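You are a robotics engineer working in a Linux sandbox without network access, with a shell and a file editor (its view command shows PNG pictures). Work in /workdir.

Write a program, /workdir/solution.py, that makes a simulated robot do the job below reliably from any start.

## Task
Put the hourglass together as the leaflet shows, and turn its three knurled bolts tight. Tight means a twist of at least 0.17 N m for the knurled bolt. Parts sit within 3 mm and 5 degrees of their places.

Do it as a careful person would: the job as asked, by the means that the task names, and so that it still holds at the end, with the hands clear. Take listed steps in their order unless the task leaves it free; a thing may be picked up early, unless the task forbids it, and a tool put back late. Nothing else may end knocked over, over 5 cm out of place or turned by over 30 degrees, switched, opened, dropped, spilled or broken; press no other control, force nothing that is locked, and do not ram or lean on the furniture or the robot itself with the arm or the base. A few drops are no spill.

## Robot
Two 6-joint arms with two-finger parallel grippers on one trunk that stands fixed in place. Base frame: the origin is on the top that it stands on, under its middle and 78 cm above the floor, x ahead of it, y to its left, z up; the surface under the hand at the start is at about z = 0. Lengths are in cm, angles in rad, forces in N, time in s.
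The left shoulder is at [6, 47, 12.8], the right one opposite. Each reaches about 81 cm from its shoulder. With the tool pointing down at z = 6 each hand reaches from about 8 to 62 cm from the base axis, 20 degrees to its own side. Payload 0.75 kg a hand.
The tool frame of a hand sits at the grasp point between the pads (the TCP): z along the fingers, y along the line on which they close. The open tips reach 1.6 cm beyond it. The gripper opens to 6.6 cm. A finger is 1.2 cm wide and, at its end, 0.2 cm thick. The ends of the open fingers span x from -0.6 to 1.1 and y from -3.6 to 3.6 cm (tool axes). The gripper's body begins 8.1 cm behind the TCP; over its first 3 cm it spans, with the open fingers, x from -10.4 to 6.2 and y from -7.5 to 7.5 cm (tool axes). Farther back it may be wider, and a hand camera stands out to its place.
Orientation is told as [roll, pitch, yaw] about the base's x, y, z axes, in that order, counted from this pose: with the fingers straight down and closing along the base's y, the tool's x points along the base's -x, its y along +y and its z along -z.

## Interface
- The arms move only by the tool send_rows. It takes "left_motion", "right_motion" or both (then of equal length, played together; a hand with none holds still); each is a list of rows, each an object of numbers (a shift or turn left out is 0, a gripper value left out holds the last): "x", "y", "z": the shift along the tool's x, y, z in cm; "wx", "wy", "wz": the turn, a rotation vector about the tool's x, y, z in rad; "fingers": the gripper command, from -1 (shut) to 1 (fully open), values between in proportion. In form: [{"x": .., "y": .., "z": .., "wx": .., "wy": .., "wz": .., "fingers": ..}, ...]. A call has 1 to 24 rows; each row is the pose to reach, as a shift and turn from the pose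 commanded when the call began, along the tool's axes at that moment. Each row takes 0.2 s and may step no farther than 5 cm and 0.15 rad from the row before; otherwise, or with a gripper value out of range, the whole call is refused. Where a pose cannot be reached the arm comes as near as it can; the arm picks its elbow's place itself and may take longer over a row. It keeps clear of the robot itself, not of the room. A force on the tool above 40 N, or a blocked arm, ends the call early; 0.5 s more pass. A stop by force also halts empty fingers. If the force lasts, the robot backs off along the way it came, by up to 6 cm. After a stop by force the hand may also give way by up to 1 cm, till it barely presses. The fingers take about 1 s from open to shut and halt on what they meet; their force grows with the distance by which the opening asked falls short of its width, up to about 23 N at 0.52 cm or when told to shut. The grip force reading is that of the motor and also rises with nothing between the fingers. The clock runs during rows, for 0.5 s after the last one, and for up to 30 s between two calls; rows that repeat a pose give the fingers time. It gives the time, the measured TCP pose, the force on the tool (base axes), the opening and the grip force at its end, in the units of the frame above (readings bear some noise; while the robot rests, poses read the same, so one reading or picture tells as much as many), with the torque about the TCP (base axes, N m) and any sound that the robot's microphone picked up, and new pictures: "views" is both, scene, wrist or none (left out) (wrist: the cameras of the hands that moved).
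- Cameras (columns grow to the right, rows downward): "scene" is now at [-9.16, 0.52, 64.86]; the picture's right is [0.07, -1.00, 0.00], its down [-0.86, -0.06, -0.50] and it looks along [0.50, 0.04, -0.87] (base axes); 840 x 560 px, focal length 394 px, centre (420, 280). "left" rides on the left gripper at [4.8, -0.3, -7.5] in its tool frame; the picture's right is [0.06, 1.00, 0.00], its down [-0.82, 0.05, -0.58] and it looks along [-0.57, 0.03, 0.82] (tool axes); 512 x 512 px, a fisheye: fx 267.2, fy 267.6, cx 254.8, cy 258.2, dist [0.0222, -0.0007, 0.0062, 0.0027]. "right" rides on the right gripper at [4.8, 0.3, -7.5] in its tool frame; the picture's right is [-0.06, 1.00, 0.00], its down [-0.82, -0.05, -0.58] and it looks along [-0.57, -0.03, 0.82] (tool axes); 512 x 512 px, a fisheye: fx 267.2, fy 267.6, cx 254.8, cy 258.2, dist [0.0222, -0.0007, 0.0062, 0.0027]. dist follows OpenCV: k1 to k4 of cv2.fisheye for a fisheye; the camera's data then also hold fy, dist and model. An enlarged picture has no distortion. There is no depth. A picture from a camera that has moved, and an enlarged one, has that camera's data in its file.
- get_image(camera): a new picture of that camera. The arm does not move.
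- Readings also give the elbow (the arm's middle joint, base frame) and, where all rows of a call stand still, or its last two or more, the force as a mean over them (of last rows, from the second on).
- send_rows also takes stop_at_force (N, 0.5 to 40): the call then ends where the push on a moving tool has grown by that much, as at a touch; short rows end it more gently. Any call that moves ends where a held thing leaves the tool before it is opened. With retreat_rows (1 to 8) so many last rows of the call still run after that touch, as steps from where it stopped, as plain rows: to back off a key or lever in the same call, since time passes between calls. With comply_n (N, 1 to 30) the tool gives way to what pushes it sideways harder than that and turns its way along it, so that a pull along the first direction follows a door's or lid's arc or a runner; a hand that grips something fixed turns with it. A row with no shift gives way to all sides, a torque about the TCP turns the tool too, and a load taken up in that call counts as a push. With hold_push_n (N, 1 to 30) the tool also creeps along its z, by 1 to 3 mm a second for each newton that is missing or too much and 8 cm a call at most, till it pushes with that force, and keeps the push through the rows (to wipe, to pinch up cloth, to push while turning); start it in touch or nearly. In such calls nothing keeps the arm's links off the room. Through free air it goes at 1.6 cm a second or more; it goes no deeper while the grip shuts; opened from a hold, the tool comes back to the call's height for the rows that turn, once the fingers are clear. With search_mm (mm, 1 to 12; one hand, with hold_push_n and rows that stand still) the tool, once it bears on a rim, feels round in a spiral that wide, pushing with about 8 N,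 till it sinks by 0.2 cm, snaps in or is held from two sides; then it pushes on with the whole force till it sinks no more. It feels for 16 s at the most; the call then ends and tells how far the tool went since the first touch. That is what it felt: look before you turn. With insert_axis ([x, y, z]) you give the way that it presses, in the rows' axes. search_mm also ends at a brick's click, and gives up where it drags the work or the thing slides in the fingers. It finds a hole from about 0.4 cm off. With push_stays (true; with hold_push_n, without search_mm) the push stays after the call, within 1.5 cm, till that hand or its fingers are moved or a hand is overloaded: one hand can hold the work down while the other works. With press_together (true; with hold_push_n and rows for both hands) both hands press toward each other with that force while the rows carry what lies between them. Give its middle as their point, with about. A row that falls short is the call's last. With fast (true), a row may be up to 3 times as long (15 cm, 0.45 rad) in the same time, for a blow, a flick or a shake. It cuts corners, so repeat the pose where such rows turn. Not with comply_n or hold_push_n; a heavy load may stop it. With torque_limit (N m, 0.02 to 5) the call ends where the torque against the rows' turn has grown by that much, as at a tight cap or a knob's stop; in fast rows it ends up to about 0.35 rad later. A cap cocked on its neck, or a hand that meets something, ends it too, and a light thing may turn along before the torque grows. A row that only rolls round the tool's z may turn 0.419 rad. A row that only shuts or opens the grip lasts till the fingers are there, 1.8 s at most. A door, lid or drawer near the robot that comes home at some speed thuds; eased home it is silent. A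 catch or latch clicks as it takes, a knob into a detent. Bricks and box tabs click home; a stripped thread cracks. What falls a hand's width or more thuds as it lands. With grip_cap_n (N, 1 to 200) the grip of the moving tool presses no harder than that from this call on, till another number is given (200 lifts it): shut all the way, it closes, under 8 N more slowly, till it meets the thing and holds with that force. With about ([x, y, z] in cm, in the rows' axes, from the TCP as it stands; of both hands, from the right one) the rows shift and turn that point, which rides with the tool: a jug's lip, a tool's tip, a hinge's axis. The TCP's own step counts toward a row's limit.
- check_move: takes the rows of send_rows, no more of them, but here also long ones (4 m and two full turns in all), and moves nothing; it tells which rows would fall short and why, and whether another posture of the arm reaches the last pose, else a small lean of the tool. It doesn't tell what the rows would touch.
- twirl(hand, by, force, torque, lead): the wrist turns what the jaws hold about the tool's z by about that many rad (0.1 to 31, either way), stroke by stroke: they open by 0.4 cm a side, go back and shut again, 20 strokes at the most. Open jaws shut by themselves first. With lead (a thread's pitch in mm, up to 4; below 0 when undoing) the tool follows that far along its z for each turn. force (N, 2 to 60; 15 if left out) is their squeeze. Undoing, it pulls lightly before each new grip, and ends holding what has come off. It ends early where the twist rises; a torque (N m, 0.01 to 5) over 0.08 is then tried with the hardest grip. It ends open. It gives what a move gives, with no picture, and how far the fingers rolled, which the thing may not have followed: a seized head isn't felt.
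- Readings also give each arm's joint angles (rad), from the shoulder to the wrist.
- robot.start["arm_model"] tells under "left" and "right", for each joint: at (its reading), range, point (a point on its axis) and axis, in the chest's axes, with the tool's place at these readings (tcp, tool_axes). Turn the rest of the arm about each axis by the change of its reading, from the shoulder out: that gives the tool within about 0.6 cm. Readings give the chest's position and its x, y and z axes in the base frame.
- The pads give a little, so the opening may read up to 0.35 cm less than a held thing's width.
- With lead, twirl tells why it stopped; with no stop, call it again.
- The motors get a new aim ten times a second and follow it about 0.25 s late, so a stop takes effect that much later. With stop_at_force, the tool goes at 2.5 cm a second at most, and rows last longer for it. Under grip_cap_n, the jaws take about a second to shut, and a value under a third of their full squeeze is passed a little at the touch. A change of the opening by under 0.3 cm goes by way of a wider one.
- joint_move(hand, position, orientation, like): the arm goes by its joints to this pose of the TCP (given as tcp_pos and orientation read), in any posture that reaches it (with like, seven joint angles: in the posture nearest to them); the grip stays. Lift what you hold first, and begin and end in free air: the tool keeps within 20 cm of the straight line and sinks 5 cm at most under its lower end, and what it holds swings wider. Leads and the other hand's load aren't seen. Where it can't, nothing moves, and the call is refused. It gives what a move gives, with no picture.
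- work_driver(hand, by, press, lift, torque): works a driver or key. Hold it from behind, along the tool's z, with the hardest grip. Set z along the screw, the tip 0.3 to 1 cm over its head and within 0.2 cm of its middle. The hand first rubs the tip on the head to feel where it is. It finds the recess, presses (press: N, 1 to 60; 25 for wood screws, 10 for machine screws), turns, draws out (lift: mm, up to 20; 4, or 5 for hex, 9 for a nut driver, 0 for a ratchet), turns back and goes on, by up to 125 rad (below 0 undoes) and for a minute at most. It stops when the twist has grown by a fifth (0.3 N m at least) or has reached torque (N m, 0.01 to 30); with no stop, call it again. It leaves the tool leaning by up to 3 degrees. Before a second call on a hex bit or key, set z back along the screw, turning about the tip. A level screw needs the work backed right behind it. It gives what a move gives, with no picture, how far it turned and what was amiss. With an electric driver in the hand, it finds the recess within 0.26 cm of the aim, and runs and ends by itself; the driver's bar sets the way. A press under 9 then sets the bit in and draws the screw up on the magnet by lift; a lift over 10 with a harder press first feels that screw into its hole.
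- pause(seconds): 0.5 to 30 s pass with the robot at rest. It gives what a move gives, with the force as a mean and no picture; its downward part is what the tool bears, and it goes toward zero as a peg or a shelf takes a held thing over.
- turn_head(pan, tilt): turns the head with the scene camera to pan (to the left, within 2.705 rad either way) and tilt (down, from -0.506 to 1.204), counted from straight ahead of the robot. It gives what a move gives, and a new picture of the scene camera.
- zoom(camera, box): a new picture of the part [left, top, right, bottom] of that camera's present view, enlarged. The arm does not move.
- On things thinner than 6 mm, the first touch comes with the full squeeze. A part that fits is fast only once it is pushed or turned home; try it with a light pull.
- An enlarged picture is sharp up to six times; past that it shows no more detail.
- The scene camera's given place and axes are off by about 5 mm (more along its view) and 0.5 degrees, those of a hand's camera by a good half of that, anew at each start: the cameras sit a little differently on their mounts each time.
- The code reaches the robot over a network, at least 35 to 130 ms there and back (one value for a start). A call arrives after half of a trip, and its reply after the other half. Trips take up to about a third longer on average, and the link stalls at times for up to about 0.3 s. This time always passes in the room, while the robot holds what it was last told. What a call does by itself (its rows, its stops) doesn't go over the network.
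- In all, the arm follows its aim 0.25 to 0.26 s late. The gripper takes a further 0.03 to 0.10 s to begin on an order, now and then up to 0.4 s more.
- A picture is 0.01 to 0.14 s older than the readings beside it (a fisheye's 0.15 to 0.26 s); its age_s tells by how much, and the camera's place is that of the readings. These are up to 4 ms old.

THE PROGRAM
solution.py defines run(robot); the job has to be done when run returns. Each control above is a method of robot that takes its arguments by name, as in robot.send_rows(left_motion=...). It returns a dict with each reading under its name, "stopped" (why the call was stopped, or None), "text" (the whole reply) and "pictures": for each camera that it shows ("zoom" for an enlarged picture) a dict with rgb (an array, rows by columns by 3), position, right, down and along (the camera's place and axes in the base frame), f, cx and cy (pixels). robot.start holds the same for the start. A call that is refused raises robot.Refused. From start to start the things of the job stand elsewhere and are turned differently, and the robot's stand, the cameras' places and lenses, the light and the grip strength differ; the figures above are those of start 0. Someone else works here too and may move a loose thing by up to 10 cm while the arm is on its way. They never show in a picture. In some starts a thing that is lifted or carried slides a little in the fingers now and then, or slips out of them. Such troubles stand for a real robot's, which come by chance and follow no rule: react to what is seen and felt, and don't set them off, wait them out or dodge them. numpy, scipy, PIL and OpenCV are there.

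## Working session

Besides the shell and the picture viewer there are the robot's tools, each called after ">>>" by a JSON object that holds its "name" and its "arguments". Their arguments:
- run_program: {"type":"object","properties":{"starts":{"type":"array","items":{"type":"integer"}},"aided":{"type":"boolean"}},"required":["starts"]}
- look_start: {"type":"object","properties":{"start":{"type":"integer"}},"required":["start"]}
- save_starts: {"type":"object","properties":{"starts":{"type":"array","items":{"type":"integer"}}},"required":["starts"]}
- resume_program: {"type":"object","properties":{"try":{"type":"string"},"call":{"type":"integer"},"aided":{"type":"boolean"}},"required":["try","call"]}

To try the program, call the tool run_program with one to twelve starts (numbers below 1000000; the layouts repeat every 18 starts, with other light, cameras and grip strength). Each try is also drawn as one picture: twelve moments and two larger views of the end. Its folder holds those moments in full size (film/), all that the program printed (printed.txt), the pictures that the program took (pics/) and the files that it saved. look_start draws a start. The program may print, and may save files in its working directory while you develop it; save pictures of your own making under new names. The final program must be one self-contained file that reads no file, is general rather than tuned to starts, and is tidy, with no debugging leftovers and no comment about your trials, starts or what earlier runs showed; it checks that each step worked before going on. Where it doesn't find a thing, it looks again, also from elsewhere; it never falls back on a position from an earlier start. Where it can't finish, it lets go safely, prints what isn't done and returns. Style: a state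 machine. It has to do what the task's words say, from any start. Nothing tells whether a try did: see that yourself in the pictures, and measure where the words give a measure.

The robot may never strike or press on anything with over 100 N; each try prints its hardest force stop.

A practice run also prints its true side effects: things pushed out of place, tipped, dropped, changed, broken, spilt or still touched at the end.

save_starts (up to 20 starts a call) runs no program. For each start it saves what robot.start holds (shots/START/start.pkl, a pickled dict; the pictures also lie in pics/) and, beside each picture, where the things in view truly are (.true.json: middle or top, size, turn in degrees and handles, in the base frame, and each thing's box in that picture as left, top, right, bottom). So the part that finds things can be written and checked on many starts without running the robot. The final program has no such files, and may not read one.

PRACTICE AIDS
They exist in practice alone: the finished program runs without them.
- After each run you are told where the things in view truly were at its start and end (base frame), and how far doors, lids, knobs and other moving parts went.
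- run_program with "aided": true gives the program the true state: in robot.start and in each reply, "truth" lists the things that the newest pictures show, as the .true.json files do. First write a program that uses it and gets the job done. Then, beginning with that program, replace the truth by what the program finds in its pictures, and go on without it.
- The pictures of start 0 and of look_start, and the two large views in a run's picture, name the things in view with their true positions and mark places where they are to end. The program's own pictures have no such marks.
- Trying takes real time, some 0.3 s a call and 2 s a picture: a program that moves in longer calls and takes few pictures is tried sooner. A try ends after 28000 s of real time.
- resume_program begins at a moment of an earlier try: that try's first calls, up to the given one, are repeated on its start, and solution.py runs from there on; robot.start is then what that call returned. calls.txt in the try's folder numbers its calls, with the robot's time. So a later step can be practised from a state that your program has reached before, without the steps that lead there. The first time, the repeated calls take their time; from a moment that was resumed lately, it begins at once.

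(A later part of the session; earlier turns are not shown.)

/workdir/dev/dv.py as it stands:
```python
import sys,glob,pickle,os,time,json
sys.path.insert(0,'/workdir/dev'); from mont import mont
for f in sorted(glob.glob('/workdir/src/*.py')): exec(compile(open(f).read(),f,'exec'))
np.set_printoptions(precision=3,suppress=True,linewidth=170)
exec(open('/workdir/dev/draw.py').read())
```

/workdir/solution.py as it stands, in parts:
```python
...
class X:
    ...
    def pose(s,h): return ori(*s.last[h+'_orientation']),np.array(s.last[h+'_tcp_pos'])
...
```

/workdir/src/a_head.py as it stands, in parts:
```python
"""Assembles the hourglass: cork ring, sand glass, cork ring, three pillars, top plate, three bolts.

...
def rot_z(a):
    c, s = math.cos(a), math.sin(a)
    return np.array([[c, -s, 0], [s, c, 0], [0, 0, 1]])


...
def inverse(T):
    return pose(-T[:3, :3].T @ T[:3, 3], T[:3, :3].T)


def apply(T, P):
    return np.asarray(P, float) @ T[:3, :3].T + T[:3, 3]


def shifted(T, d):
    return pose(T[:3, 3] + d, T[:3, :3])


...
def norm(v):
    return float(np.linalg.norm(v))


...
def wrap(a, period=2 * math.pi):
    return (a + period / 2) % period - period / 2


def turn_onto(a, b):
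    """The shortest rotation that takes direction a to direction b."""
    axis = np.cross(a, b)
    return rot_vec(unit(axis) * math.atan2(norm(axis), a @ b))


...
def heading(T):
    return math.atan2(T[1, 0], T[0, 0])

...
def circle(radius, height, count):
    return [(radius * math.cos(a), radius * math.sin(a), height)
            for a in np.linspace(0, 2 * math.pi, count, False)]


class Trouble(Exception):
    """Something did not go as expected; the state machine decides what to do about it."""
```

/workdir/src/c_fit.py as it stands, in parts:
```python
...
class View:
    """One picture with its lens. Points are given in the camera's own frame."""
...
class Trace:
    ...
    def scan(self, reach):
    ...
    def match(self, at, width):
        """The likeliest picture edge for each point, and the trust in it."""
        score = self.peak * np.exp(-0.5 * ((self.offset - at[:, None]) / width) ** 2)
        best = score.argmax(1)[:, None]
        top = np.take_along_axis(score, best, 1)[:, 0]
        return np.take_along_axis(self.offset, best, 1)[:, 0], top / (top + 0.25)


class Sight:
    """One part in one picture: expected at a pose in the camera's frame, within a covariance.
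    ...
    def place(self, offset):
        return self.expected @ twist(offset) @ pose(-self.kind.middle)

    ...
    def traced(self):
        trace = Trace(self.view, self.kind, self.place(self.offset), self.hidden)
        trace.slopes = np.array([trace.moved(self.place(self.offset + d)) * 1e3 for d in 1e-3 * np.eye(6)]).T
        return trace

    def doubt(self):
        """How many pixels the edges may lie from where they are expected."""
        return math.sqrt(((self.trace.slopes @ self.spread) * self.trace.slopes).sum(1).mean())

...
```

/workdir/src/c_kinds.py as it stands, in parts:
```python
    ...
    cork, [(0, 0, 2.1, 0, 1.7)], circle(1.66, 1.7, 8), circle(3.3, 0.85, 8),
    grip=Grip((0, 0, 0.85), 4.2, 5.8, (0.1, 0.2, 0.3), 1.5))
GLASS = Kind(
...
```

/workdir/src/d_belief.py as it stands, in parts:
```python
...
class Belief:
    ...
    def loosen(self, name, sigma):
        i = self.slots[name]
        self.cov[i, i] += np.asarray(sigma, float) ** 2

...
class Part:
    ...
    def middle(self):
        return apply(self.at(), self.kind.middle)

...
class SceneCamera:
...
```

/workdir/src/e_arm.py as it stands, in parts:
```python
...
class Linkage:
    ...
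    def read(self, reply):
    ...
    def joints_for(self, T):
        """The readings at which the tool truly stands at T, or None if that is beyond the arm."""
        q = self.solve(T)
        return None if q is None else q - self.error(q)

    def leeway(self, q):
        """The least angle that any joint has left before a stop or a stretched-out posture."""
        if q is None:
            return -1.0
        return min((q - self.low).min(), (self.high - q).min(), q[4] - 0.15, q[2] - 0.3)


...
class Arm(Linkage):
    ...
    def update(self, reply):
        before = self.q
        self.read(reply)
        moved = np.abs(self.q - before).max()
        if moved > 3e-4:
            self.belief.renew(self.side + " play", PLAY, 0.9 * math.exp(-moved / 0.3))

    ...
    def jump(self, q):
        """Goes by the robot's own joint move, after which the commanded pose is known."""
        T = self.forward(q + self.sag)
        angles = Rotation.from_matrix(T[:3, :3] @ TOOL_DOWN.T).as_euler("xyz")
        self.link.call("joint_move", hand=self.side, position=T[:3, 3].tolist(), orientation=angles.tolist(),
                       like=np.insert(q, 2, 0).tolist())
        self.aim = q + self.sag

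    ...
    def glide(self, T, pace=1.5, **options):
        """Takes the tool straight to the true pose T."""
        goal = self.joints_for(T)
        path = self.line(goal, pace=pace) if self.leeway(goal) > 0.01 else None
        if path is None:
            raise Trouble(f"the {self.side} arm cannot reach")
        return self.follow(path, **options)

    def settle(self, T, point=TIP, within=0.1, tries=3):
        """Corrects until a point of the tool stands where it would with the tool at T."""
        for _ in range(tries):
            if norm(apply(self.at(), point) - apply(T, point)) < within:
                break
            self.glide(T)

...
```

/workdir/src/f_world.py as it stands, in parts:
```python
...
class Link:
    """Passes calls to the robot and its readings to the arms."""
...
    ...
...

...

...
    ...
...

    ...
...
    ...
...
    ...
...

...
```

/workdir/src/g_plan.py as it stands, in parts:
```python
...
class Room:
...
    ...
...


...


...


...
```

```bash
    def __init__(self, robot):
        self.robot, self.arms = robot, []

    def call(self, name, **arguments):
        try:
            reply = getattr(self.robot, name)(**arguments)
        except self.robot.Refused as refusal:
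            raise Trouble(f"{name} was refused: {refusal}") from refusal
        if "left_tcp_pos" in reply:
            for arm in self.arms:
                arm.update(reply)
        return reply


# A picture that is kept for a search, with its camera and the readings of that camera's arm.
Shot = namedtuple("Shot", "view camera q")
SIGHT_ERROR = np.diag(np.array([0.012, 0.012, 0.02, 0.002, 0.002, 0.002]) ** 2)


class World:
    """The arms, the cameras and the parts, with all that is believed about them."""

    def __init__(self, robot):
        self.link, self.belief, self.chance = Link(robot), Belief(), np.random.default_rng(0)
        self.arms = self.link.arms = [Arm(self.link, self.belief, side, robot.start) for side in ("left", "right")]
        for arm in self.arms:
            arm.camera = HandCamera(self.belief, arm, robot.start["pictures"][arm.side])
        counts = [(BASE, 1), (PLATE, 1), (PILLAR, 3), (BOLT, 3), (GLASS, 1), (RING, 2)]
        self.parts = [Part(self.belief, f"{kind.name} {i + 1}", kind) for kind, count in counts for i in range(count)]
        self.base, self.scene, self.clutter = self.parts[0], None, []

    def other(self, arm):
        return self.arms[arm is self.arms[0]]

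    def turn_head(self, pan, tilt):
        self.scene = SceneCamera(self.belief, self.link.call("turn_head", pan=pan, tilt=tilt)["pictures"]["scene"])

    def shoot(self, camera, balls=None):
        """A new picture with the robot blanked out, enlarged on these balls if any are given."""
        back, whole, reach = inverse(camera.at()), camera.whole, 200.0
        if balls is None:
            picture = self.link.call("get_image", camera=camera.name)["pictures"][camera.name]
        else:
            C = apply(back, balls[:, :3])
            U, distance = whole.project(C), np.linalg.norm(C, axis=1)
            pad = (whole.focal[0] * (balls[:, 3] + 0.7) / distance)[:, None]
            low, high, reach = (U - pad).min(0), (U + pad).max(0), distance.max() + 6
            half = whole.size * np.clip(((high - low) / whole.size).max(), 1 / 6, 0.6) / 2
            centre = np.clip((low + high) / 2, half, whole.size - half)
            box = [int(c) for c in (*(centre - half), *(centre + half))]
            picture = self.link.call("zoom", camera=camera.name, box=box)["pictures"]["zoom"]
        view = View(picture, camera.table_tone)
        for arm in self.arms:
            tool, own = back @ arm.at(), camera is arm.camera
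            for side, (first, last) in itertools.product((-1, 1), ((0, 3), (2, 5), (4, 7))):
                if norm(tool[:3, 3]) < reach:
                    view.blank(apply(tool, finger_corners(arm.gap, side, first, last, 0.12 if own else 0.2)))
            for *middle, radius in [] if own else arm.balls()[2 * len(FINGER_BALLS):]:
                middle = apply(back, middle)
                if radius < norm(middle) < reach:
                    view.blank(middle + np.array(circle(1.1 * radius, 0, 12)) @ turn_onto(UP, middle).T)
        return view

    def study(self, view, camera, part, least=0.45):
        """Fits a part to a picture. True if it is there, False if not, None if too little would show."""
        def relation(x):
            return inverse(camera.at(x)) @ part.at(x) @ pose(part.kind.middle)

        slopes, back = self.belief.slopes(relation, camera.blocks() + part.blocks()), inverse(camera.at())
        blockers = [(p.kind.shape, back @ p.at()) for p in self.parts
                    if p.known and p is not part and norm(p.middle() - part.middle()) < 22]
        sight = Sight(view, part.kind, relation(None), slopes @ self.belief.cov @ slopes.T + SIGHT_ERROR, blockers)
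        if sight.trace.count < 15:
            return None
        sight = sight.solve(self.chance)
        if sight.support < least or sight.surprise > 6 or sight.trace.count < 15:
            return False
        self.belief.absorb(relation, slopes, sight)
        return True

    def look(self, camera, parts, balls=None):
        view = self.shoot(camera, balls)
        return [self.study(view, camera, part) for part in parts]

    def rate(self, kind, origins, R, shots):
        """How well the pictures agree with a part at each origin, turned by R."""
        total, weight = np.zeros(len(origins)), np.full(len(origins), 0.3)
        for shot, mask in shots:
            T, axes = shot.camera.at(q=shot.q), R.T[None]
            if kind.turned:
                side = unit(np.cross(R[:, 2], T[:3, 3] - origins - R @ kind.middle))
                axes = np.stack([side, np.cross(R[:, 2], side), 0 * side + R[:, 2]], 1)
            U = shot.view.project(apply(inverse(T), origins[:, None] + kind.stencil @ axes))
            shown = shot.view.shows(U)
            found = sample(mask, U) * shown
            inside, outside = (found[:, part].sum(1) / np.maximum(shown[:, part].sum(1), 1)
                               for part in (slice(kind.inside), slice(kind.inside, None)))
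            share = shown.mean(1) ** 3 * (2 if shot.camera is self.scene else 1)
            total, weight = total + share * (inside - outside), weight + share
        return total / weight

    def find(self, kind, shots, stances):
        """Likely poses for a part of this kind, the best first. Stances are its poses over the origin."""
        masked = [(shot, shot.view.mask(kind.material)) for shot in shots]
        grid = np.stack(np.meshgrid(np.arange(2, 58.0), np.arange(-36, 48.0), [0.0]), -1).reshape(-1, 3)
        fine = np.stack(np.meshgrid(*[np.linspace(-0.6, 0.6, 5)] * 2, [0.0]), -1).reshape(-1, 3)
        found = []
        for T in stances:
            origins = grid + T[:3, 3]
            near = origins[self.rate(kind, origins, T[:3, :3], masked[:3]) > 0.05]
            if len(near):
                near = near[np.argsort(-self.rate(kind, near, T[:3, :3], masked))[:30]]
                near = (near[:, None] + fine).reshape(-1, 3)
                found += zip(self.rate(kind, near, T[:3, :3], masked), (pose(p, T[:3, :3]) for p in near))
        return sorted((f for f in found if f[0] > 0.25), key=lambda f: -f[0])

    def place_found(self, part, found):
        """Puts the part at the best found pose that no other part takes up."""
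        part.known = False
        taken = np.vstack([FIXTURES] + [p.cylinders() for p in self.parts if p.known])
        for _, T in found:
            balls = np.c_[apply(T, part.kind.balls[:, :3]), part.kind.balls[:, 3]]
            if gaps(balls, taken).min() > -0.3:
                tilt = 0.02 if part.kind.level else 0.004
                part.put(T, [0.5, 0.5, 0.3 if part.kind is GLASS else 0.05, tilt, tilt, 0.01 if part.kind.turned else 0.1])
                return True
        return False

    def turn_base(self, view):
        """Turns the base so that its three holes lie on the darkest spots of their circle."""
        T, turns = self.base.at(), np.linspace(-THIRD / 2, THIRD / 2, 120, False)
        spots = np.array([SEATS @ rot_z(a).T + 2.4 * UP for a in turns])
        U = view.project(apply(inverse(self.scene.at()) @ T, spots))
        brightness = tone(sample(cv2.GaussianBlur(view.smooth, (0, 0), 5), U))[..., 0].sum(1)
        self.base.put(T @ pose(R=rot_z(turns[brightness.argmin()])), [0.3, 0.3, 0.02, 0.002, 0.002, 0.03])

    def map_clutter(self, view):
        """Distances to whatever else stands on the table: low stands, and tall things at its edges."""
        grid = np.stack(np.meshgrid(np.arange(0, 80, 0.5), np.arange(-60, 60, 0.5), [0.0]), -1)[:, :, 0]
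        U = view.project(apply(inverse(self.scene.at()), grid))
        tones, shown = view.tones(sample(view.smooth, U)), view.shows(U)
        pale = shown & (tones[..., 2] < -0.14) & (tones[..., 1] < -0.05) & (tones[..., 0] > -0.6)
        green = shown & (marble(tones) > 0.5)
        apart = np.linalg.norm(grid - self.base.at()[:3, 3], axis=-1) > 9.5
        for part in self.parts:
            if part.known and part.kind is GLASS:
                pale &= np.linalg.norm(grid - part.at()[:3, 3], axis=-1) > 3
        self.clutter = []
        for cells, height, pad in ((pale & apart, 4.0, 0.0), (green & apart, 13.0, 1.5),
                                   (pale & (grid[..., 0] > 54) & (np.abs(grid[..., 1]) < 25), 27.0, 0.0)):
            cells = cv2.morphologyEx(cells.astype(np.uint8), cv2.MORPH_OPEN, np.ones((7, 7), np.uint8))
            self.clutter.append((np.minimum(cv2.distanceTransform(1 - cells, cv2.DIST_L2, 5) / 2 - pad, 50), height))

    def clutter_gap(self, balls):
        cells = np.clip((balls[:, :2] + (0, 60)) * 2, 0, (159, 239)).astype(int)
        return min([50.0] + [(np.hypot(np.maximum(distance[cells[:, 1], cells[:, 0]], 0),
                                       np.maximum(balls[:, 2] - height, 0)) - balls[:, 3]).min()
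                             for distance, height in self.clutter])


# The camera post and the feet of the arms, as rows of middle, axis, radius and half length.
FIXTURES = np.array([(0, 0, 1.5, 0, 0, 1, 5.5, 1.5), (0, 0, 35, 0, 0, 1, 3, 35)] + [
    (6, y, z, 0, 0, 1, radius, z) for y in (-47, 47) for radius, z in ((11, 1.5), (7.5, 9))], float)


def gaps(balls, cylinders):
    """The gap between each ball and each cylinder; below zero where they overlap."""
    d = balls[:, None, :3] - cylinders[:, :3]
    along = (d * cylinders[:, 3:6]).sum(-1)
    out = np.sqrt(np.maximum((d * d).sum(-1) - along ** 2, 0)) - cylinders[:, 6]
    along = np.abs(along) - cylinders[:, 7]
    return np.minimum(np.maximum(out, along), 0) + np.hypot(np.maximum(out, 0), np.maximum(along, 0)) - balls[:, 3:]


def ball_gap(a, b):
    return (np.linalg.norm(a[:, None, :3] - b[:, :3], axis=-1) - a[:, 3:] - b[:, 3]).min()


def stances(kind):
    """The poses in which a part may be laid out, over the origin."""
    turns = [0] if kind is not PLATE else np.linspace(0, THIRD, 10, False)
    return [pose(UP * kind.level, rot_z(a)) for a in turns]


E
cat > src/g_plan.py <<'E'
# ---------------------------------------------------------------------------- planning moves

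class Room:
    """What one arm has to keep clear of, as things stand now."""

    def __init__(self, world, arm, ignore=()):
        self.world, self.arm = world, arm
        parts = [p for p in world.parts if p.known and p not in ignore and p is not arm.load]
        self.cylinders = np.vstack([FIXTURES] + [p.cylinders() for p in parts])
        self.partner, self.load = world.other(arm).balls()[2 * len(FINGER_BALLS) - 6:], None
        if arm.load is not None:
            balls = arm.load.balls()
            self.load = np.c_[apply(inverse(arm.at()), balls[:, :3]), balls[:, 3]]

    def parts_gap(self, q, gap=None):
        """The hand's least gap to the parts and the fixtures."""
        return gaps(self.arm.balls(q, gap), self.cylinders).min()

    def gap(self, q, gap=None):
        """The least gap of the arm and its load to anything at all."""
        balls = self.arm.balls(q, gap)
        if self.load is not None:
            balls = np.vstack([balls, np.c_[apply(self.arm.at(q=q), self.load[:, :3]), self.load[:, 3]]])
        return min(gaps(balls, self.cylinders).min(), (balls[:, 2] - balls[:, 3]).min(),
                   self.world.clutter_gap(balls), ball_gap(balls, self.partner) - 1)

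    def route(self, goal, gap=None):
        """The shortest clear way to the readings goal. A load is carried as low as it can be."""
        arm, gap = self.arm, max(self.arm.gap, gap or 0)
        point = TIP if self.load is None else (inverse(arm.at()) @ arm.load.at())[:3, 3]
        start, end = apply(arm.at(), point), apply(arm.at(q=goal), point)
        ends, across = (self.gap(arm.q, gap), self.gap(goal, gap)), unit(np.cross(end - start, UP))
        ways, low = [()], min(start[2], end[2])
        for rise, aside, inset in itertools.product((0, 2, 4, 7, 10, 13, 17, 21, 26), (0, -6, 6, -12, 12, -19, 19),
                                                    (0, 0.15, 0.35)):
            vias = [start + inset * (end - start), end + inset * (start - end)]
            ways.append([np.r_[via[:2], low + rise] + aside * across for via in vias])

        def cost(vias):
            corners = np.array([start, *vias, end])
            height = corners[:, 2].max() * (0 if self.load is None else 3)
            return np.linalg.norm(np.diff(corners, axis=0), axis=1).sum() + height

        for margin in (2.5, 1.2):
            for vias in sorted(ways, key=cost):
                if self.passes(vias, start, end, ends, margin):
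                    path = arm.line(goal, vias, point)
                    if path is not None and all(self.clears(q, gap, point, start, end, ends, margin) for q in path):
                        return path
        return None

    def passes(self, vias, start, end, ends, margin):
        """A quick test of the leading point alone."""
        corners = np.array([start, *vias, end])
        P = np.linspace(corners[:-1], corners[1:], 10).reshape(-1, 3)
        return (gaps(np.c_[P, 0 * P[:, 0]], self.cylinders).min(1) > self.needed(P, start, end, ends, margin)).all()

    def clears(self, q, gap, point, start, end, ends, margin):
        return self.gap(q, gap) > self.needed(apply(self.arm.at(q=q), point), start, end, ends, margin)

    @staticmethod
    def needed(P, start, end, ends, margin):
        """The gap to keep: the margin, or less close to a start or an end that is narrow itself."""
        near = [gap + 0.2 * np.linalg.norm(P - at, axis=-1) for gap, at in zip(ends, (start, end))]
        return np.minimum(np.minimum(*near), margin) - 0.3


def travel(world, arm, goal, gap=None):
    """Takes an arm to the readings goal by a clear way; the other arm makes room if it has to."""
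    path = Room(world, arm).route(goal, gap)
    partner = world.other(arm)
    if path is None and np.abs(partner.q - partner.home).max() > 0.1:
        clearing = Room(world, partner).route(partner.home)
        if clearing is not None:
            partner.follow(clearing)
            path = Room(world, arm).route(goal, gap)
    if path is None:
        raise Trouble(f"no clear way for the {arm.side} arm")
    arm.follow(path, gap)


def bearing(arm, point):
    return math.atan2(point[1] - arm.shoulder[1], point[0] - arm.shoulder[0])


def facing(arm, point, azimuth, elevation, distance, roll=0.0):
    """Readings at which the hand's camera looks at a point just past the fingertips."""
    R = tool_axes(azimuth, math.pi / 2 - elevation - 0.25) @ rot_z(roll)
    eye = point - distance * R @ rot_y(-0.25)[:, 2]
    return arm.joints_for(pose(eye - R @ arm.camera.mount[:3, 3], R))


def vantage(world, arm, points, worker):
    """Readings from which an arm sees these points unhindered, from another side than the worker does."""
    room, middle = Room(world, arm), points.mean(0)
    theirs = unit(worker.camera.at()[:3, 3] - middle)
    blocking = np.vstack([p.cylinders() for p in world.parts if p.known and p is not worker.load
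                          and (p.kind is not BASE)])
    hand, options = worker.balls(), []
    for turn, elevation, distance in itertools.product(np.linspace(-1.5, 1.5, 13), (0.2, 0.35, 0.5, 0.7, 0.9), (21, 26, 32)):
        q = facing(arm, middle, bearing(arm, middle) + turn, elevation, distance)
        if arm.leeway(q) < 0.1:
            continue
        eye = arm.camera.at(q=q)[:3, 3]
        rays = np.linspace(points + 2.6 * unit(eye - points), eye, 14).reshape(-1, 3)
        rays = np.c_[rays, 0 * rays[:, 0]]
        free = min(gaps(rays, blocking).min(), ball_gap(rays, hand), world.clutter_gap(rays) + 0.5)
        cost = (3 * abs(unit(eye - middle) @ theirs) + elevation + distance / 15 + 2 * max(1 - free, 0)
                + 0.5 * np.abs(q - arm.q).max())
        options.append((cost, q))
    for _, q in sorted(options, key=lambda option: option[0]):
        if room.gap(q, 6.6) > 3 and ball_gap(arm.balls(q, 6.6), hand) > 6:
            return q
    return None


def grasps(kind, pitches):
    """Poses of the tool that hold a part, in the part's frame, with their pitch."""
    for pitch in pitches:
        point = kind.grip.point + UP * 0.5 * math.sin(pitch)
        turns = [(a, 0) for a in np.linspace(0, 2 * math.pi, 24, False)] if kind.turned else \
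            itertools.product((0, THIRD, -THIRD), (0, math.pi))
        for about_part, about_grip in turns:
            yield pitch, pose(R=rot_z(about_part)) @ pose(point, tool_axes(about_grip, pitch)) @ pose(-TIP)


def spins(kind):
    return [pose(R=rot_z(a)) for a in np.linspace(0, 2 * math.pi, 24 if kind.turned else 3, False)]


def awkwardness(room, T, rises, gap):
    """How poor the tool pose T is, with these rises above it; infinite if it will not do at all."""
    arm = room.arm
    path = [arm.joints_for(shifted(T, UP * rise)) for rise in rises]
    leeway = min(arm.leeway(q) for q in path)
    if leeway < 0.05:
        return math.inf
    balls = arm.balls(path[0], gap)
    clear = min(room.parts_gap(q, gap) for q in path)
    if clear < 0.15 or (balls[:, 2] - balls[:, 3]).min() < -0.1:
        return math.inf
    return (3 * max(1.5 - clear, 0) + max(1.5 - room.world.clutter_gap(balls), 0) + 10 * max(0.2 - leeway, 0)
            + 0.25 * abs(path[0][5]) + 0.5 * abs(path[0][3]) + 2 * max(0.6 - path[0][4], 0))


def best_spin(room, kind, goal, grasp, rises):
    """The cost and the tool pose of the best way to hold a part at its goal."""
    poses = [goal @ spin @ grasp for spin in spins(kind)]
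    return min(((awkwardness(room, T, rises, kind.grip.width + 1.0), T) for T in poses), key=lambda o: o[0])


def plan_grasp(world, parts, goal, rises):
    """The part, the arm and the grasp with which one of these parts is best taken to its goal."""
    best, kind = (math.inf, None), parts[0].kind
    for arm in world.arms:
        placing = {}
        for part in parts:
            room = Room(world, arm, [part])
            for pitch, grasp in grasps(kind, kind.grip.pitches):
                hover = kind.shape.height - kind.grip.point[2] + 2.5
                cost = awkwardness(room, part.at() @ grasp, (0, max(hover, kind.grip.rise)), kind.grip.opening)
                if cost < best[0]:
                    key = pitch if kind.turned else grasp.tobytes()
                    if key not in placing:
                        placing[key] = best_spin(room, kind, goal, grasp, rises)[0]
                    cost += placing[key] + 0.02 * norm(part.middle() - goal[:3, 3])
                    best = min(best, (cost, (part, arm, grasp)), key=lambda o: o[0])
    if best[1] is None:
        raise Trouble(f"no way to take the {kind.name} to its place")
    return best[1]


E
```

```text
(no output)
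```

```bash
cd /workdir; cat > src/h_job.py <<'E'
# ---------------------------------------------------------------------------- the job

# One step of the leaflet: the kind of part, the step whose part it sits on (None: the base), its
# place on that part, and how deep it goes in.
Step = namedtuple("Step", "name kind on place depth")
STEPS = ([Step("lower ring", RING, None, UP * 1.8, 0.7), Step("sand glass", GLASS, None, UP * 2.4, 1.1),
          Step("upper ring", RING, 1, UP * 10.1, 1.1)]
         + [Step(f"pillar {k + 1}", PILLAR, None, seat + UP * 1.8, 0.7) for k, seat in enumerate(SEATS)]
         + [Step("top plate", PLATE, None, UP * 14.2, 0.7)]
         + [Step(f"bolt {k + 1}", BOLT, None, seat + UP * 1.8, 13.6) for k, seat in enumerate(SEATS)])
HOVER = 1.8


class Job:
    """The state machine. Each state is a method that does its work and names the next state."""

    def __init__(self, robot):
        self.world, self.state = World(robot), "find_base"
        self.fitted, self.shots = [], []
        self.arm = self.part = self.grasp = None

    def run(self):
        while self.state:
            self.state = getattr(self, self.state)()

    @property
    def step(self):
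        return STEPS[len(self.fitted)]

    def support(self):
        return self.world.base if self.step.on is None else self.fitted[self.step.on]

    def goal(self):
        return self.support().at() @ pose(self.step.place)

    def rises(self):
        return 0, self.step.depth / 2, self.step.depth + HOVER

    def find_base(self):
        world = self.world
        for arm in world.arms:
            arm.jump(arm.home)
        world.turn_head(0.0, 1.05)
        view = world.shoot(world.scene)
        self.shots = [Shot(view, world.scene, None)]
        if not world.place_found(world.base, world.find(BASE, self.shots, stances(BASE))):
            raise Trouble("the base is not to be seen")
        close = world.shoot(world.scene, world.base.balls())
        world.study(close, world.scene, world.base, least=0.3)
        world.turn_base(close)
        if not world.study(close, world.scene, world.base):
            raise Trouble("the base is not to be made out")
        world.map_clutter(view)
        return "calibrate"

    def calibrate(self):
        """Each hand looks at the base from several sides, which tells how its arm and camera truly stand."""
        world, shots = self.world, []
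        for arm in world.arms:
            centre, seen = world.base.middle(), []
            for turn, elevation, distance, roll in ((0, 0.95, 41, 0), (0.7, 0.8, 42, 0), (0, 1.15, 33, 0.9),
                                                    (0, 1.15, 33, -0.9), (-0.7, 0.8, 42, 0), (0, 0.65, 46, 0)):
                q = facing(arm, centre, bearing(arm, centre) + turn, elevation, distance, roll)
                if arm.leeway(q) < 0.06 or Room(world, arm).gap(q) < 4:
                    continue
                arm.follow(list(np.linspace(arm.q, q, 2 + int(norm(q - arm.q) / 0.11))[1:]), 6.6)
                seen.append(Shot(world.shoot(arm.camera), arm.camera, arm.q))
                if not world.study(seen[-1].view, arm.camera, world.base):
                    seen.pop()
            if len(seen) < 2:
                raise Trouble(f"the {arm.side} camera does not find the base")
            arm.follow(list(np.linspace(arm.q, arm.home, 2 + int(norm(arm.home - arm.q) / 0.11))[1:]))
            shots.append(seen)
        self.shots += [shot for pair in itertools.zip_longest(*shots) for shot in pair if shot]
        return "survey"

    def survey(self):
        world = self.world
        for kind, parts in itertools.groupby(world.parts[1:], lambda p: p.kind):
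            found = world.find(kind, self.shots, stances(kind))
            for part in parts:
                world.place_found(part, found)
        world.map_clutter(self.shots[0].view)
        self.shots = []
        return "choose"

    def choose(self):
        if len(self.fitted) == len(STEPS):
            return None
        loose = [p for p in self.world.parts if p.kind is self.step.kind and p.known and p not in self.fitted]
        self.part, self.arm, self.grasp = plan_grasp(self.world, loose, self.goal(), self.rises())
        return "approach"

    def approach(self):
        world, arm, part, grip = self.world, self.arm, self.part, self.step.kind.grip
        hover = UP * (part.kind.shape.height - grip.point[2] + 2.5)
        travel(world, arm, arm.joints_for(shifted(part.at() @ self.grasp, hover)), grip.opening)
        if not world.look(arm.camera, [part])[0]:
            raise Trouble(f"the {part.kind.name} is not where it was")
        for rise in (hover - 1.8 * UP, 0 * UP):
            T = shifted(part.at() @ self.grasp, rise)
            arm.glide(T)
            arm.settle(T, within=0.15, tries=2)
            if not world.look(arm.camera, [part])[0]:
                raise Trouble(f"the {part.kind.name} is not where it was")
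        arm.settle(part.at() @ self.grasp)
        return "grip"

    def grip(self):
        world, arm, part, grip = self.world, self.arm, self.part, self.step.kind.grip
        arm.fingers(0.0)
        if abs(arm.gap - grip.width) > 0.6:
            raise Trouble(f"the fingers did not close on the {part.kind.name}")
        T = part.at()
        part.put(T, [0.12, 0.12, 0.1, 0.03, 0.03, 0.01 if part.kind.turned else 0.04], arm, grip.point)
        arm.load = part
        arm.glide(shifted(arm.at(), UP * grip.rise), pace=0.8)
        if not world.look(arm.camera, [part])[0]:
            raise Trouble(f"the {part.kind.name} is not in the hand")
        return "carry"

    def carry(self):
        world, arm, part = self.world, self.arm, self.part
        grasp = inverse(part.at()) @ arm.at()
        cost, T = best_spin(Room(world, arm), part.kind, self.goal(), grasp, self.rises())
        if cost == math.inf:
            raise Trouble(f"no way to set down the {part.kind.name}")
        travel(world, arm, arm.joints_for(shifted(T, UP * self.rises()[-1])))
        watcher = world.other(arm)
        q = vantage(world, watcher, self.goal()[:3, 3] + np.outer(self.step.depth + np.array([0.2, 1.5]), UP), arm)
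        if q is not None:
            travel(world, watcher, q, 6.6)
        return "align"

    def watch(self):
        """Both hands look at the held part and at the place where it goes."""
        world, part, mouth = self.world, self.part, self.goal()[:3, 3] + UP * self.step.depth
        world.belief.loosen(part.name, [0.02, 0.02, 0.02, 0.006, 0.006, 0.003])
        near = [p for p in self.fitted if p is self.support() or part.kind in (PLATE, BOLT) and p.kind in (PILLAR, PLATE)]
        balls = np.vstack([world.base.balls(), [[*mouth, 3.0]], part.balls()])
        return [world.look(arm.camera, [world.base, *near, part], balls)[-1] for arm in (self.arm, world.other(self.arm))]

    def miss(self):
        """The held part's offset from its place, in the axes of that place."""
        return inverse(self.goal()) @ self.part.at()

    def tool_for(self, height):
        """The tool pose that holds the part upright, so high over its place."""
        miss = self.miss()
        R = turn_onto(miss[:3, 2], UP) @ miss[:3, :3]
        if not self.part.kind.turned:
            R = rot_z(-wrap(heading(R), THIRD)) @ R
        return self.goal() @ pose(UP * height, R) @ inverse(self.part.at()) @ self.arm.at()

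    def align(self):
        depth = self.step.depth
        self.watch()
        for height, within, tries in ((0.8, 0.15, 3), (0.25, 0.06, 4)):
            for _ in range(tries):
                T = self.tool_for(depth + height)
                self.arm.glide(T, pace=0.6)
                self.watch()
                if norm(self.miss()[:2, 3]) < within:
                    break
        return "insert"

    def insert(self):
        depth = self.step.depth
        for height in (depth - 1.5, depth / 2) if depth > 3 else ():
            self.arm.glide(self.tool_for(height), pace=0.6, free=False)
            self.watch()
        self.arm.glide(self.tool_for(-0.15), pace=0.4, free=False)
        self.watch()
        if self.miss()[2, 3] > 0.2:
            raise Trouble(f"the {self.step.name} did not go in")
        return "release"

    def release(self):
        world, arm, part = self.world, self.arm, self.part
        T = part.at()
        arm.fingers(part.kind.grip.width + 1.2)
        arm.load = None
        part.put(T, [0.1, 0.1, 0.1, 0.02, 0.02, 0.01], self.support())
        arm.glide(shifted(arm.at(), UP * (part.kind.shape.height - part.kind.grip.point[2] + 2)), pace=0.8)
        self.watch()
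        self.fitted.append(part)
        return "choose"


def run(robot):
    Job(robot).run()
E
cat > dev/hook.py <<'E'


# ======================= dev hooks (not part of the final program) =======================
import os, pickle, sys, time, traceback, types, json
np.set_printoptions(precision=3, suppress=True, linewidth=190)
DEV = types.SimpleNamespace(calls=0, clock=0, n=0, job=None, cpu=time.process_time(), reply=None, view=None)
os.makedirs("ov", exist_ok=True); os.makedirs("ck", exist_ok=True)
LOG = open("log.txt", "w", buffering=1)
def log(*a): print(f"[{DEV.calls} {DEV.clock:.0f}s]", *a, file=LOG)
_print = print
def print(*a, **k):
    _print(*a, **k)
    if not k: _print(f"[{DEV.calls}] PRINT", *a, file=LOG)
_call = Link.call
def call(self, name, **kw):
    r = _call(self, name, **kw); DEV.calls += 1; DEV.clock = r.get("clock", DEV.clock); DEV.reply = r
    if "truth" in r: DEV.truth = r["truth"]
    if name in ("twirl", "pause") or r.get("stopped") or "out of reach" in r["text"] or "search_mm" in kw or "hold_push_n" in kw or "torque_limit" in kw:
        log("  CALL", name, {k: v for k, v in kw.items() if "motion" not in k}, "->", r.get("stopped"), "|", " ".join(l for l in r["text"].split("\n") if not l.startswith(("left_", "right_", "chest", "head", "clock"))))
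    return r
Link.call = call
_follow = Arm.follow
def follow(self, path, *a, **k):
    q0 = self.q
    try: return _follow(self, path, *a, **k)
    finally:
        T = self.at()
        log(f"  move {self.side[0]} n={len(path)} tip", apply(T, TIP).round(2), "err", (apply(T, TIP) - apply(self.at(q=path[-1]), TIP)).round(2), "dq", ((self.q - path[-1]) * 1e3).round(0), "F", self.force, "gap", self.gap, self.squeeze)
Arm.follow = follow
_fingers = Arm.fingers
def fingers(self, gap, **k):
    a = apply(self.at(), TIP); r = _fingers(self, gap, **k); log(f"  fingers {self.side[0]} {gap:.2f} -> {self.gap} f {self.squeeze} shift", (apply(self.at(), TIP) - a).round(2)); return r
Arm.fingers = fingers
_solve = Sight.solve
def solve(self, chance):
    d = self.doubt(); DEV.sight = _solve(self, chance); DEV.doubt = d; return DEV.sight
Sight.solve = solve
_study = World.study
def study(self, view, camera, part, *a, **k):
    DEV.sight = None; r = _study(self, view, camera, part, *a, **k); s = DEV.sight
    if view is not DEV.view:
        DEV.view = view; DEV.im = (255 * (view.rgb / 255.) ** (1 / 1.4)).astype(np.uint8); DEV.im[view.clear == 0, 2] += 40; DEV.name = f"ov/{DEV.calls:04d}_{camera.name}.jpg"
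    if s is None: log(f"  see {camera.name[0]} {part.name}: hidden"); return r
    t = s.traced()
    if t.count:
        t.scan(4); tg, tr = t.match(np.zeros(t.count), 1.5); fin = 1.3 * max(1, .0012 * view.focal[0])
        for u, x, y in zip(t.start, tg, tr):
            cv2.circle(DEV.im, tuple(int(c) for c in np.round(u * 16)), 12, (255, 0, 0) if not r else (0, 255, 0) if y > .4 and abs(x) < fin else (255, 0, 255), -1, cv2.LINE_AA, 4)
    cv2.imwrite(DEV.name, DEV.im[..., ::-1], [1, 90])
    log(f"  see {camera.name[0]} {part.name}: {r} n {t.count} sup {s.support:.2f} sur {s.surprise:.1f} dbt {DEV.doubt:.1f} off", s.offset[:3].round(2), s.offset[3:].round(3))
    return r
World.study = study
if hasattr(Job, "watch"):
    _watch = Job.watch
    def watch(self, *a, **k):
        r = _watch(self, *a, **k); m = self.miss(); R = self.goal()[:3, :3]
        log("  MISS", (R @ m[:3, 3]).round(3), "lean", (R @ m[:3, 2])[:2].round(3), "yaw %.3f" % wrap(heading(m), THIRD) if not self.part.kind.turned else "", r); return r
    Job.watch = watch
KINDS = {k.name: k for k in (BASE, RING, GLASS, PILLAR, PLATE, BOLT)}
class Pk(pickle.Pickler):
    def persistent_id(self, o):
        if isinstance(o, Kind): return ("kind", o.name)
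        if o is DEV.robot: return ("robot", 0)
        if isinstance(o, (type, types.FunctionType)) and globals().get(o.__name__) is o and o.__module__ == Job.__module__: return ("global", o.__name__)
class Un(pickle.Unpickler):
    def persistent_load(self, p): return KINDS[p[1]] if p[0] == "kind" else DEV.robot if p[0] == "robot" else globals()[p[1]]
import copyreg
def _mk(cls, d):
    o = cls.__new__(cls); o.__dict__.update(d); return o
def _view_state(self): return {k: v for k, v in self.__dict__.items() if k not in ("smooth",)}
def _view_set(self, d): self.__dict__.update(d); self.smooth = cv2.GaussianBlur(self.rgb.astype(np.float32), (0, 0), 0.8)
View.__getstate__, View.__setstate__ = _view_state, _view_set
def wrap_state(name):
    f = getattr(Job, name)
    def g(self):
        if self.state == name and not getattr(DEV, "inside", 0):
            log(f"STATE {name} step {len(self.fitted)} cpu {time.process_time() - DEV.cpu:.0f}", getattr(self.arm, "side", ""), getattr(self.part, "name", ""))
            if name in ("survey", "choose", "carry", "align", "insert", "release", "tighten", "recover", "grip"):
                with open(f"ck/{DEV.calls:04d}_{name}.pkl", "wb") as o: Pk(o).dump((self, DEV.calls))
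        try: r = f(self)
        except Trouble as e: log("TROUBLE", e); raise
        if name == "survey":
            for p in self.world.parts: log("  part", p.name, p.middle().round(1) if p.known else None)
        if name == "choose" and r == "approach":
            T = self.part.at() @ self.grasp; log("  grasp", self.arm.side, self.part.name, "tool z", T[:3, 2].round(2), "q", self.arm.joints_for(T).round(2))
        return r
    setattr(Job, name, g)
import re as _re, inspect as _ins
for _n in STATE_NAMES: 
    if hasattr(Job, _n): wrap_state(_n)
_run = run
def run(robot):
    DEV.robot = robot
    try:
        if RESUME:
            with open(RESUME, "rb") as f: job, DEV.calls = Un(f).load()
            for arm in job.world.arms: arm.read(robot.start)
            if "experiment" in globals(): experiment(job)
            else: job.run()
        else: _run(robot)
    except Exception:
        _print(traceback.format_exc()[-900:]); log(traceback.format_exc())
    _print("calls", DEV.calls, "clock", DEV.clock, "cpu %.0f" % (time.process_time() - DEV.cpu))
E
cat > dev/build.py <<'E'
"""build.py final | dev [checkpoint [experiment.py]]"""
import glob,sys,re,os
src=''.join(open(f).read() for f in sorted(glob.glob('/workdir/src/*.py'))).rstrip()+'\n'
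if sys.argv[1]=='dev':
    job=open('/workdir/src/h_job.py').read()
    names=sorted(set(re.findall(r'"([a-z_]+)"',job))&set(re.findall(r'def (\w+)\(self\)',job)))
    ck=os.path.abspath(glob.glob(sys.argv[2])[0]) if len(sys.argv)>2 else None
    src+=f'\nSTATE_NAMES = {names!r}\nRESUME = {ck!r}\n'+open('/workdir/dev/hook.py').read()
    if len(sys.argv)>3: src+=open(sys.argv[3]).read()
    print(ck)
compile(src,'solution.py','exec'); open('/workdir/solution.py','w').write(src)
E
python3 dev/build.py dev
cat > /tmp/t.py <<'E'
# offline test of the survey and planner with the start pictures only
exec(open('/workdir/dev/dv.py').read())
import types
for k in (0,8,16):
    S=pickle.load(open(f'/workdir/shots/{k}/start.pkl','rb')); th=json.load(open(f'/workdir/shots/{k}/pics/000_scene.true.json'))['things']
    class R:
        start=S
        class Refused(Exception): pass
        def get_image(s,camera): return S
    w=World(R()); w.scene=SceneCamera(w.belief,S['pictures']['scene']); v=w.shoot(w.scene); shots=[Shot(v,w.scene,None)]
    for kind,parts in itertools.groupby(w.parts,lambda p:p.kind):
        t=time.time(); f=w.find(kind,shots,stances(kind))
        for p in parts:
            ok=w.place_found(p,f); print(k,p.name,ok and p.middle().round(1),ok and min(round(norm(p.middle()-t_['centre']),1) for t_ in th if kind.name.split()[-1] in t_['name']),'%.2f %.2fs'%(f[0][0] if f else 0,time.time()-t))
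    w.map_clutter(v)
    for arm in w.arms: arm.q=arm.home
    for st in STEPS:
        t=time.time(); goal=w.base.at()@pose(st.place+(UP*2.4 if st.on else 0))
        try:
            p,a,g=plan_grasp(w,[p for p in w.parts if p.kind is st.kind and p.known],goal,(0,st.depth+HOVER)); q=a.joints_for(shifted(p.at()@g,UP*4)); t1=time.time(); path=Room(w,a).route(q)
            print(st.name,p.name,a.side,q.round(2),path and len(path),'%.2f %.2f'%(t1-t,time.time()-t1))
        except Trouble as e: print(st.name,e)
    for arm in w.arms:
        c=w.base.middle(); print([(round(arm.leeway(q),2),q is not None and round(Room(w,arm).gap(q),1),q is not None and arm.at(q=q)[2,3].round()) for turn, elevation, distance, roll in ((0, 0.95, 41, 0), (0.7, 0.8, 42, 0), (0, 1.15, 33, 0.9),(0, 1.15, 33, -0.9), (-0.7, 0.8, 42, 0), (0, 0.65, 46, 0)) for q in [facing(arm,c,bearing(arm,c)+turn,elevation,distance,roll)]])
E
python3 /tmp/t.py 2>&1 | sed 's/np.float64//g'
```

```text
None
0 base 1 [27.3 -5.6  1.2] 1.0 0.87 0.03s
0 top plate 1 [ 43.3 -11.4   0.6] 1.8 0.86 0.21s
0 pillar 1 [27.7 18.7  8.2] 1.2 0.75 0.03s
0 pillar 2 [43.  20.   8.2] 2.6 0.75 0.03s
0 pillar 3 [40.4 19.4  8.2] 0.5 0.75 0.04s
0 knurled bolt 1 [ 21.7 -28.    8.5] 0.7 0.77 0.02s
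0 knurled bolt 2 [ 27.7 -26.3   8.5] 0.7 0.77 0.03s
0 knurled bolt 3 [ 33.3 -24.4   8.5] 0.4 0.77 0.03s
0 sand glass 1 [16.  27.   5.6] 0.9 0.87 0.02s
0 cork ring 1 [38.6 27.6  0.8] 0.9 0.85 0.03s
0 cork ring 2 [7.7 8.  0.8] 1.3 0.85 0.03s
lower ring no way to take the cork ring to its place
sand glass sand glass 1 left [ 1.12 -0.56  2.33 -0.02  1.17  0.08] 10 0.11 0.02
upper ring cork ring 2 left [ 1.55  0.12  2.   -0.06  0.83  0.28] 21 0.34 0.03
pillar 1 pillar 1 left [ 0.88 -0.21  2.03  0.07  0.97 -0.19] None 0.19 0.07
pillar 2 pillar 1 left [ 0.88 -0.21  2.03  0.07  0.97 -0.19] None 0.24 0.09
pillar 3 pillar 1 left [ 0.88 -0.21  2.03  0.07  0.97 -0.19] None 0.22 0.07
top plate top plate 1 right [ 0.68  0.53  1.37  0.09  1.18 -1.02] 19 0.06 0.03
bolt 1 knurled bolt 2 right [ 0.75 -0.46  2.14  0.01  1.06 -0.04] 6 0.18 0.01
bolt 2 knurled bolt 2 right [ 0.75 -0.46  2.14  0.01  1.06 -0.04] 6 0.21 0.02
bolt 3 knurled bolt 2 right [ 0.75 -0.46  2.14  0.01  1.06 -0.04] 6 0.22 0.01
[((0.84), (13.0), (29.0)), ((0.71), (-2.9), (27.0)), ((0.55), (16.4), (25.0)), ((0.56), (12.9), (25.0)), ((0.71), (11.3), (27.0)), ((0.81), (12.1), (26.0))]
[((0.82), (11.9), (29.0)), ((0.67), (8.9), (27.0)), ((0.73), (14.2), (25.0)), ((0.73), (13.0), (25.0)), ((0.67), (5.4), (27.0)), ((0.78), (9.0), (26.0))]
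8 base 1 [27.7 -1.3  1.2] 0.9 0.87 0.03s
8 top plate 1 [47.3 -0.6  0.6] 1.6 0.84 0.20s
8 pillar 1 [37.3 19.6  8.2] 0.1 0.86 0.03s
8 pillar 2 [25.  20.6  8.2] 0.4 0.86 0.03s
8 pillar 3 [31.3 20.3  8.2] 0.1 0.86 0.03s
8 knurled bolt 1 [ 31.7 -14.7   8.5] 0.4 0.59 0.03s
8 knurled bolt 2 [ 20.  -17.4   8.5] 0.6 0.59 0.03s
8 knurled bolt 3 [ 26.  -16.    8.5] 0.6 0.59 0.03s
8 sand glass 1 [15.3 -2.7  5.6] 1.1 0.81 0.02s
8 cork ring 1 [15.  20.3  0.8] 0.6 0.87 0.03s
8 cork ring 2 [30.  29.3  0.8] 0.3 0.87 0.03s
lower ring no way to take the cork ring to its place
sand glass sand glass 1 right [ 1.37  0.27  1.45 -0.01  1.32  0.06] 20 0.31 0.04
upper ring cork ring 1 left [ 1.24 -0.14  2.32  0.01  0.87 -0.07] 16 0.24 0.05
pillar 1 pillar 2 left [ 0.92 -0.31  2.13  0.05  0.98 -0.15] None 0.22 0.06
pillar 2 pillar 2 left [ 0.92 -0.31  2.13  0.05  0.98 -0.15] None 0.23 0.05
pillar 3 pillar 2 left [ 0.92 -0.31  2.13  0.05  0.98 -0.15] None 0.16 0.05
top plate top plate 1 right [ 0.89  0.98  0.55 -0.06  1.54  0.68] 24 0.02 0.08
bolt 1 knurled bolt 1 right [ 0.93 -0.08  1.79 -0.06  1.04  0.16] 12 0.20 0.02
bolt 2 knurled bolt 3 right [ 0.98 -0.22  1.94  0.03  1.03 -0.07] 11 0.18 0.02
bolt 3 knurled bolt 3 right [ 0.98 -0.22  1.94  0.03  1.03 -0.07] 11 0.20 0.02
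[((0.85), (13.4), (29.0)), ((0.71), (0.4), (27.0)), ((0.64), (14.8), (25.0)), ((0.65), (13.7), (25.0)), ((0.7), (10.7), (27.0)), ((0.86), (11.6), (26.0))]
[((0.84), (11.1), (29.0)), ((0.7), (11.0), (27.0)), ((0.69), (8.8), (25.0)), ((0.68), (8.1), (25.0)), ((0.7), (2.2), (27.0)), ((0.83), (11.5), (26.0))]
16 base 1 [26.  -9.   1.2] 0.1 0.87 0.03s
16 top plate 1 [ 45.  -20.3   0.6] 0.9 0.87 0.17s
16 pillar 1 [26.4 13.6  8.2] 0.7 0.81 0.03s
16 pillar 2 [28.  14.3  8.2] 2.3 0.81 0.03s
16 pillar 3 [41.  12.7  8.2] 2.9 0.81 0.03s
16 knurled bolt 1 [ 31.7 -23.3   8.5] 1.7 0.67 0.02s
16 knurled bolt 2 [ 19.  -22.3   8.5] 0.9 0.67 0.02s
16 knurled bolt 3 [ 25.  -22.6   8.5] 0.9 0.67 0.03s
16 sand glass 1 [27.   5.4  5.6] 0.5 0.87 0.02s
16 cork ring 1 [14.   0.   0.8] 0.5 0.87 0.02s
16 cork ring 2 [40.  27.6  0.8] 0.9 0.87 0.02s
lower ring no way to take the cork ring to its place
sand glass sand glass 1 right [ 1.19  0.77  0.61  0.01  1.66 -0.12] 22 0.27 0.03
upper ring cork ring 1 right [ 1.41  0.43  1.52 -0.01  1.09  0.1 ] 24 0.38 0.04
pillar 1 pillar 3 left [ 0.77  0.22  1.52  0.    1.06 -0.01] None 0.19 0.07
pillar 2 pillar 3 left [ 0.77  0.22  1.52  0.    1.06 -0.01] None 0.22 0.07
pillar 3 pillar 3 left [ 0.77  0.22  1.52  0.    1.06 -0.01] None 0.24 0.08
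top plate top plate 1 right [ 0.68  0.38  1.62 -0.09  1.08  0.93] 18 0.07 0.12
bolt 1 knurled bolt 1 right [ 0.73 -0.29  2.    0.02  1.03 -0.06] 8 0.26 0.02
bolt 2 knurled bolt 2 right [ 1.1  -0.53  2.19 -0.02  1.09  0.06] 9 0.26 0.02
bolt 3 knurled bolt 2 right [ 1.1  -0.53  2.19 -0.02  1.09  0.06] 9 0.27 0.02
[((0.83), (11.0), (29.0)), ((0.71), (-4.4), (27.0)), ((0.31), (12.7), (25.0)), ((0.36), (11.7), (25.0)), ((0.7), (10.9), (27.0)), ((0.77), (12.0), (26.0))]
[((0.79), (11.2), (29.0)), ((0.62), (10.2), (27.0)), ((0.75), (7.8), (25.0)), ((0.75), (7.7), (25.0)), ((0.62), (8.6), (27.0)), ((0.65), (10.0), (26.0))]
```

```bash
cd /workdir; sed -i 's/Grip((0, 0, 0.85), 4.2/Grip((0, 0, 0.9), 4.2/' src/c_kinds.py; sed -i 's/if clear < 0.15 or/if clear < 0.1 or/' src/g_plan.py; python3 /tmp/t.py | grep "lower ring"; python3 dev/build.py dev
```

```text
lower ring cork ring 2 left [ 1.52  0.07  2.09  0.02  0.68 -0.07] 21 0.39 0.03
lower ring cork ring 1 left [ 1.23 -0.27  2.46  0.04  0.64 -0.11] 15 0.30 0.02
lower ring cork ring 1 right [ 1.42  0.32  1.73 -0.04  0.8   0.13] 24 0.45 0.05
None
```

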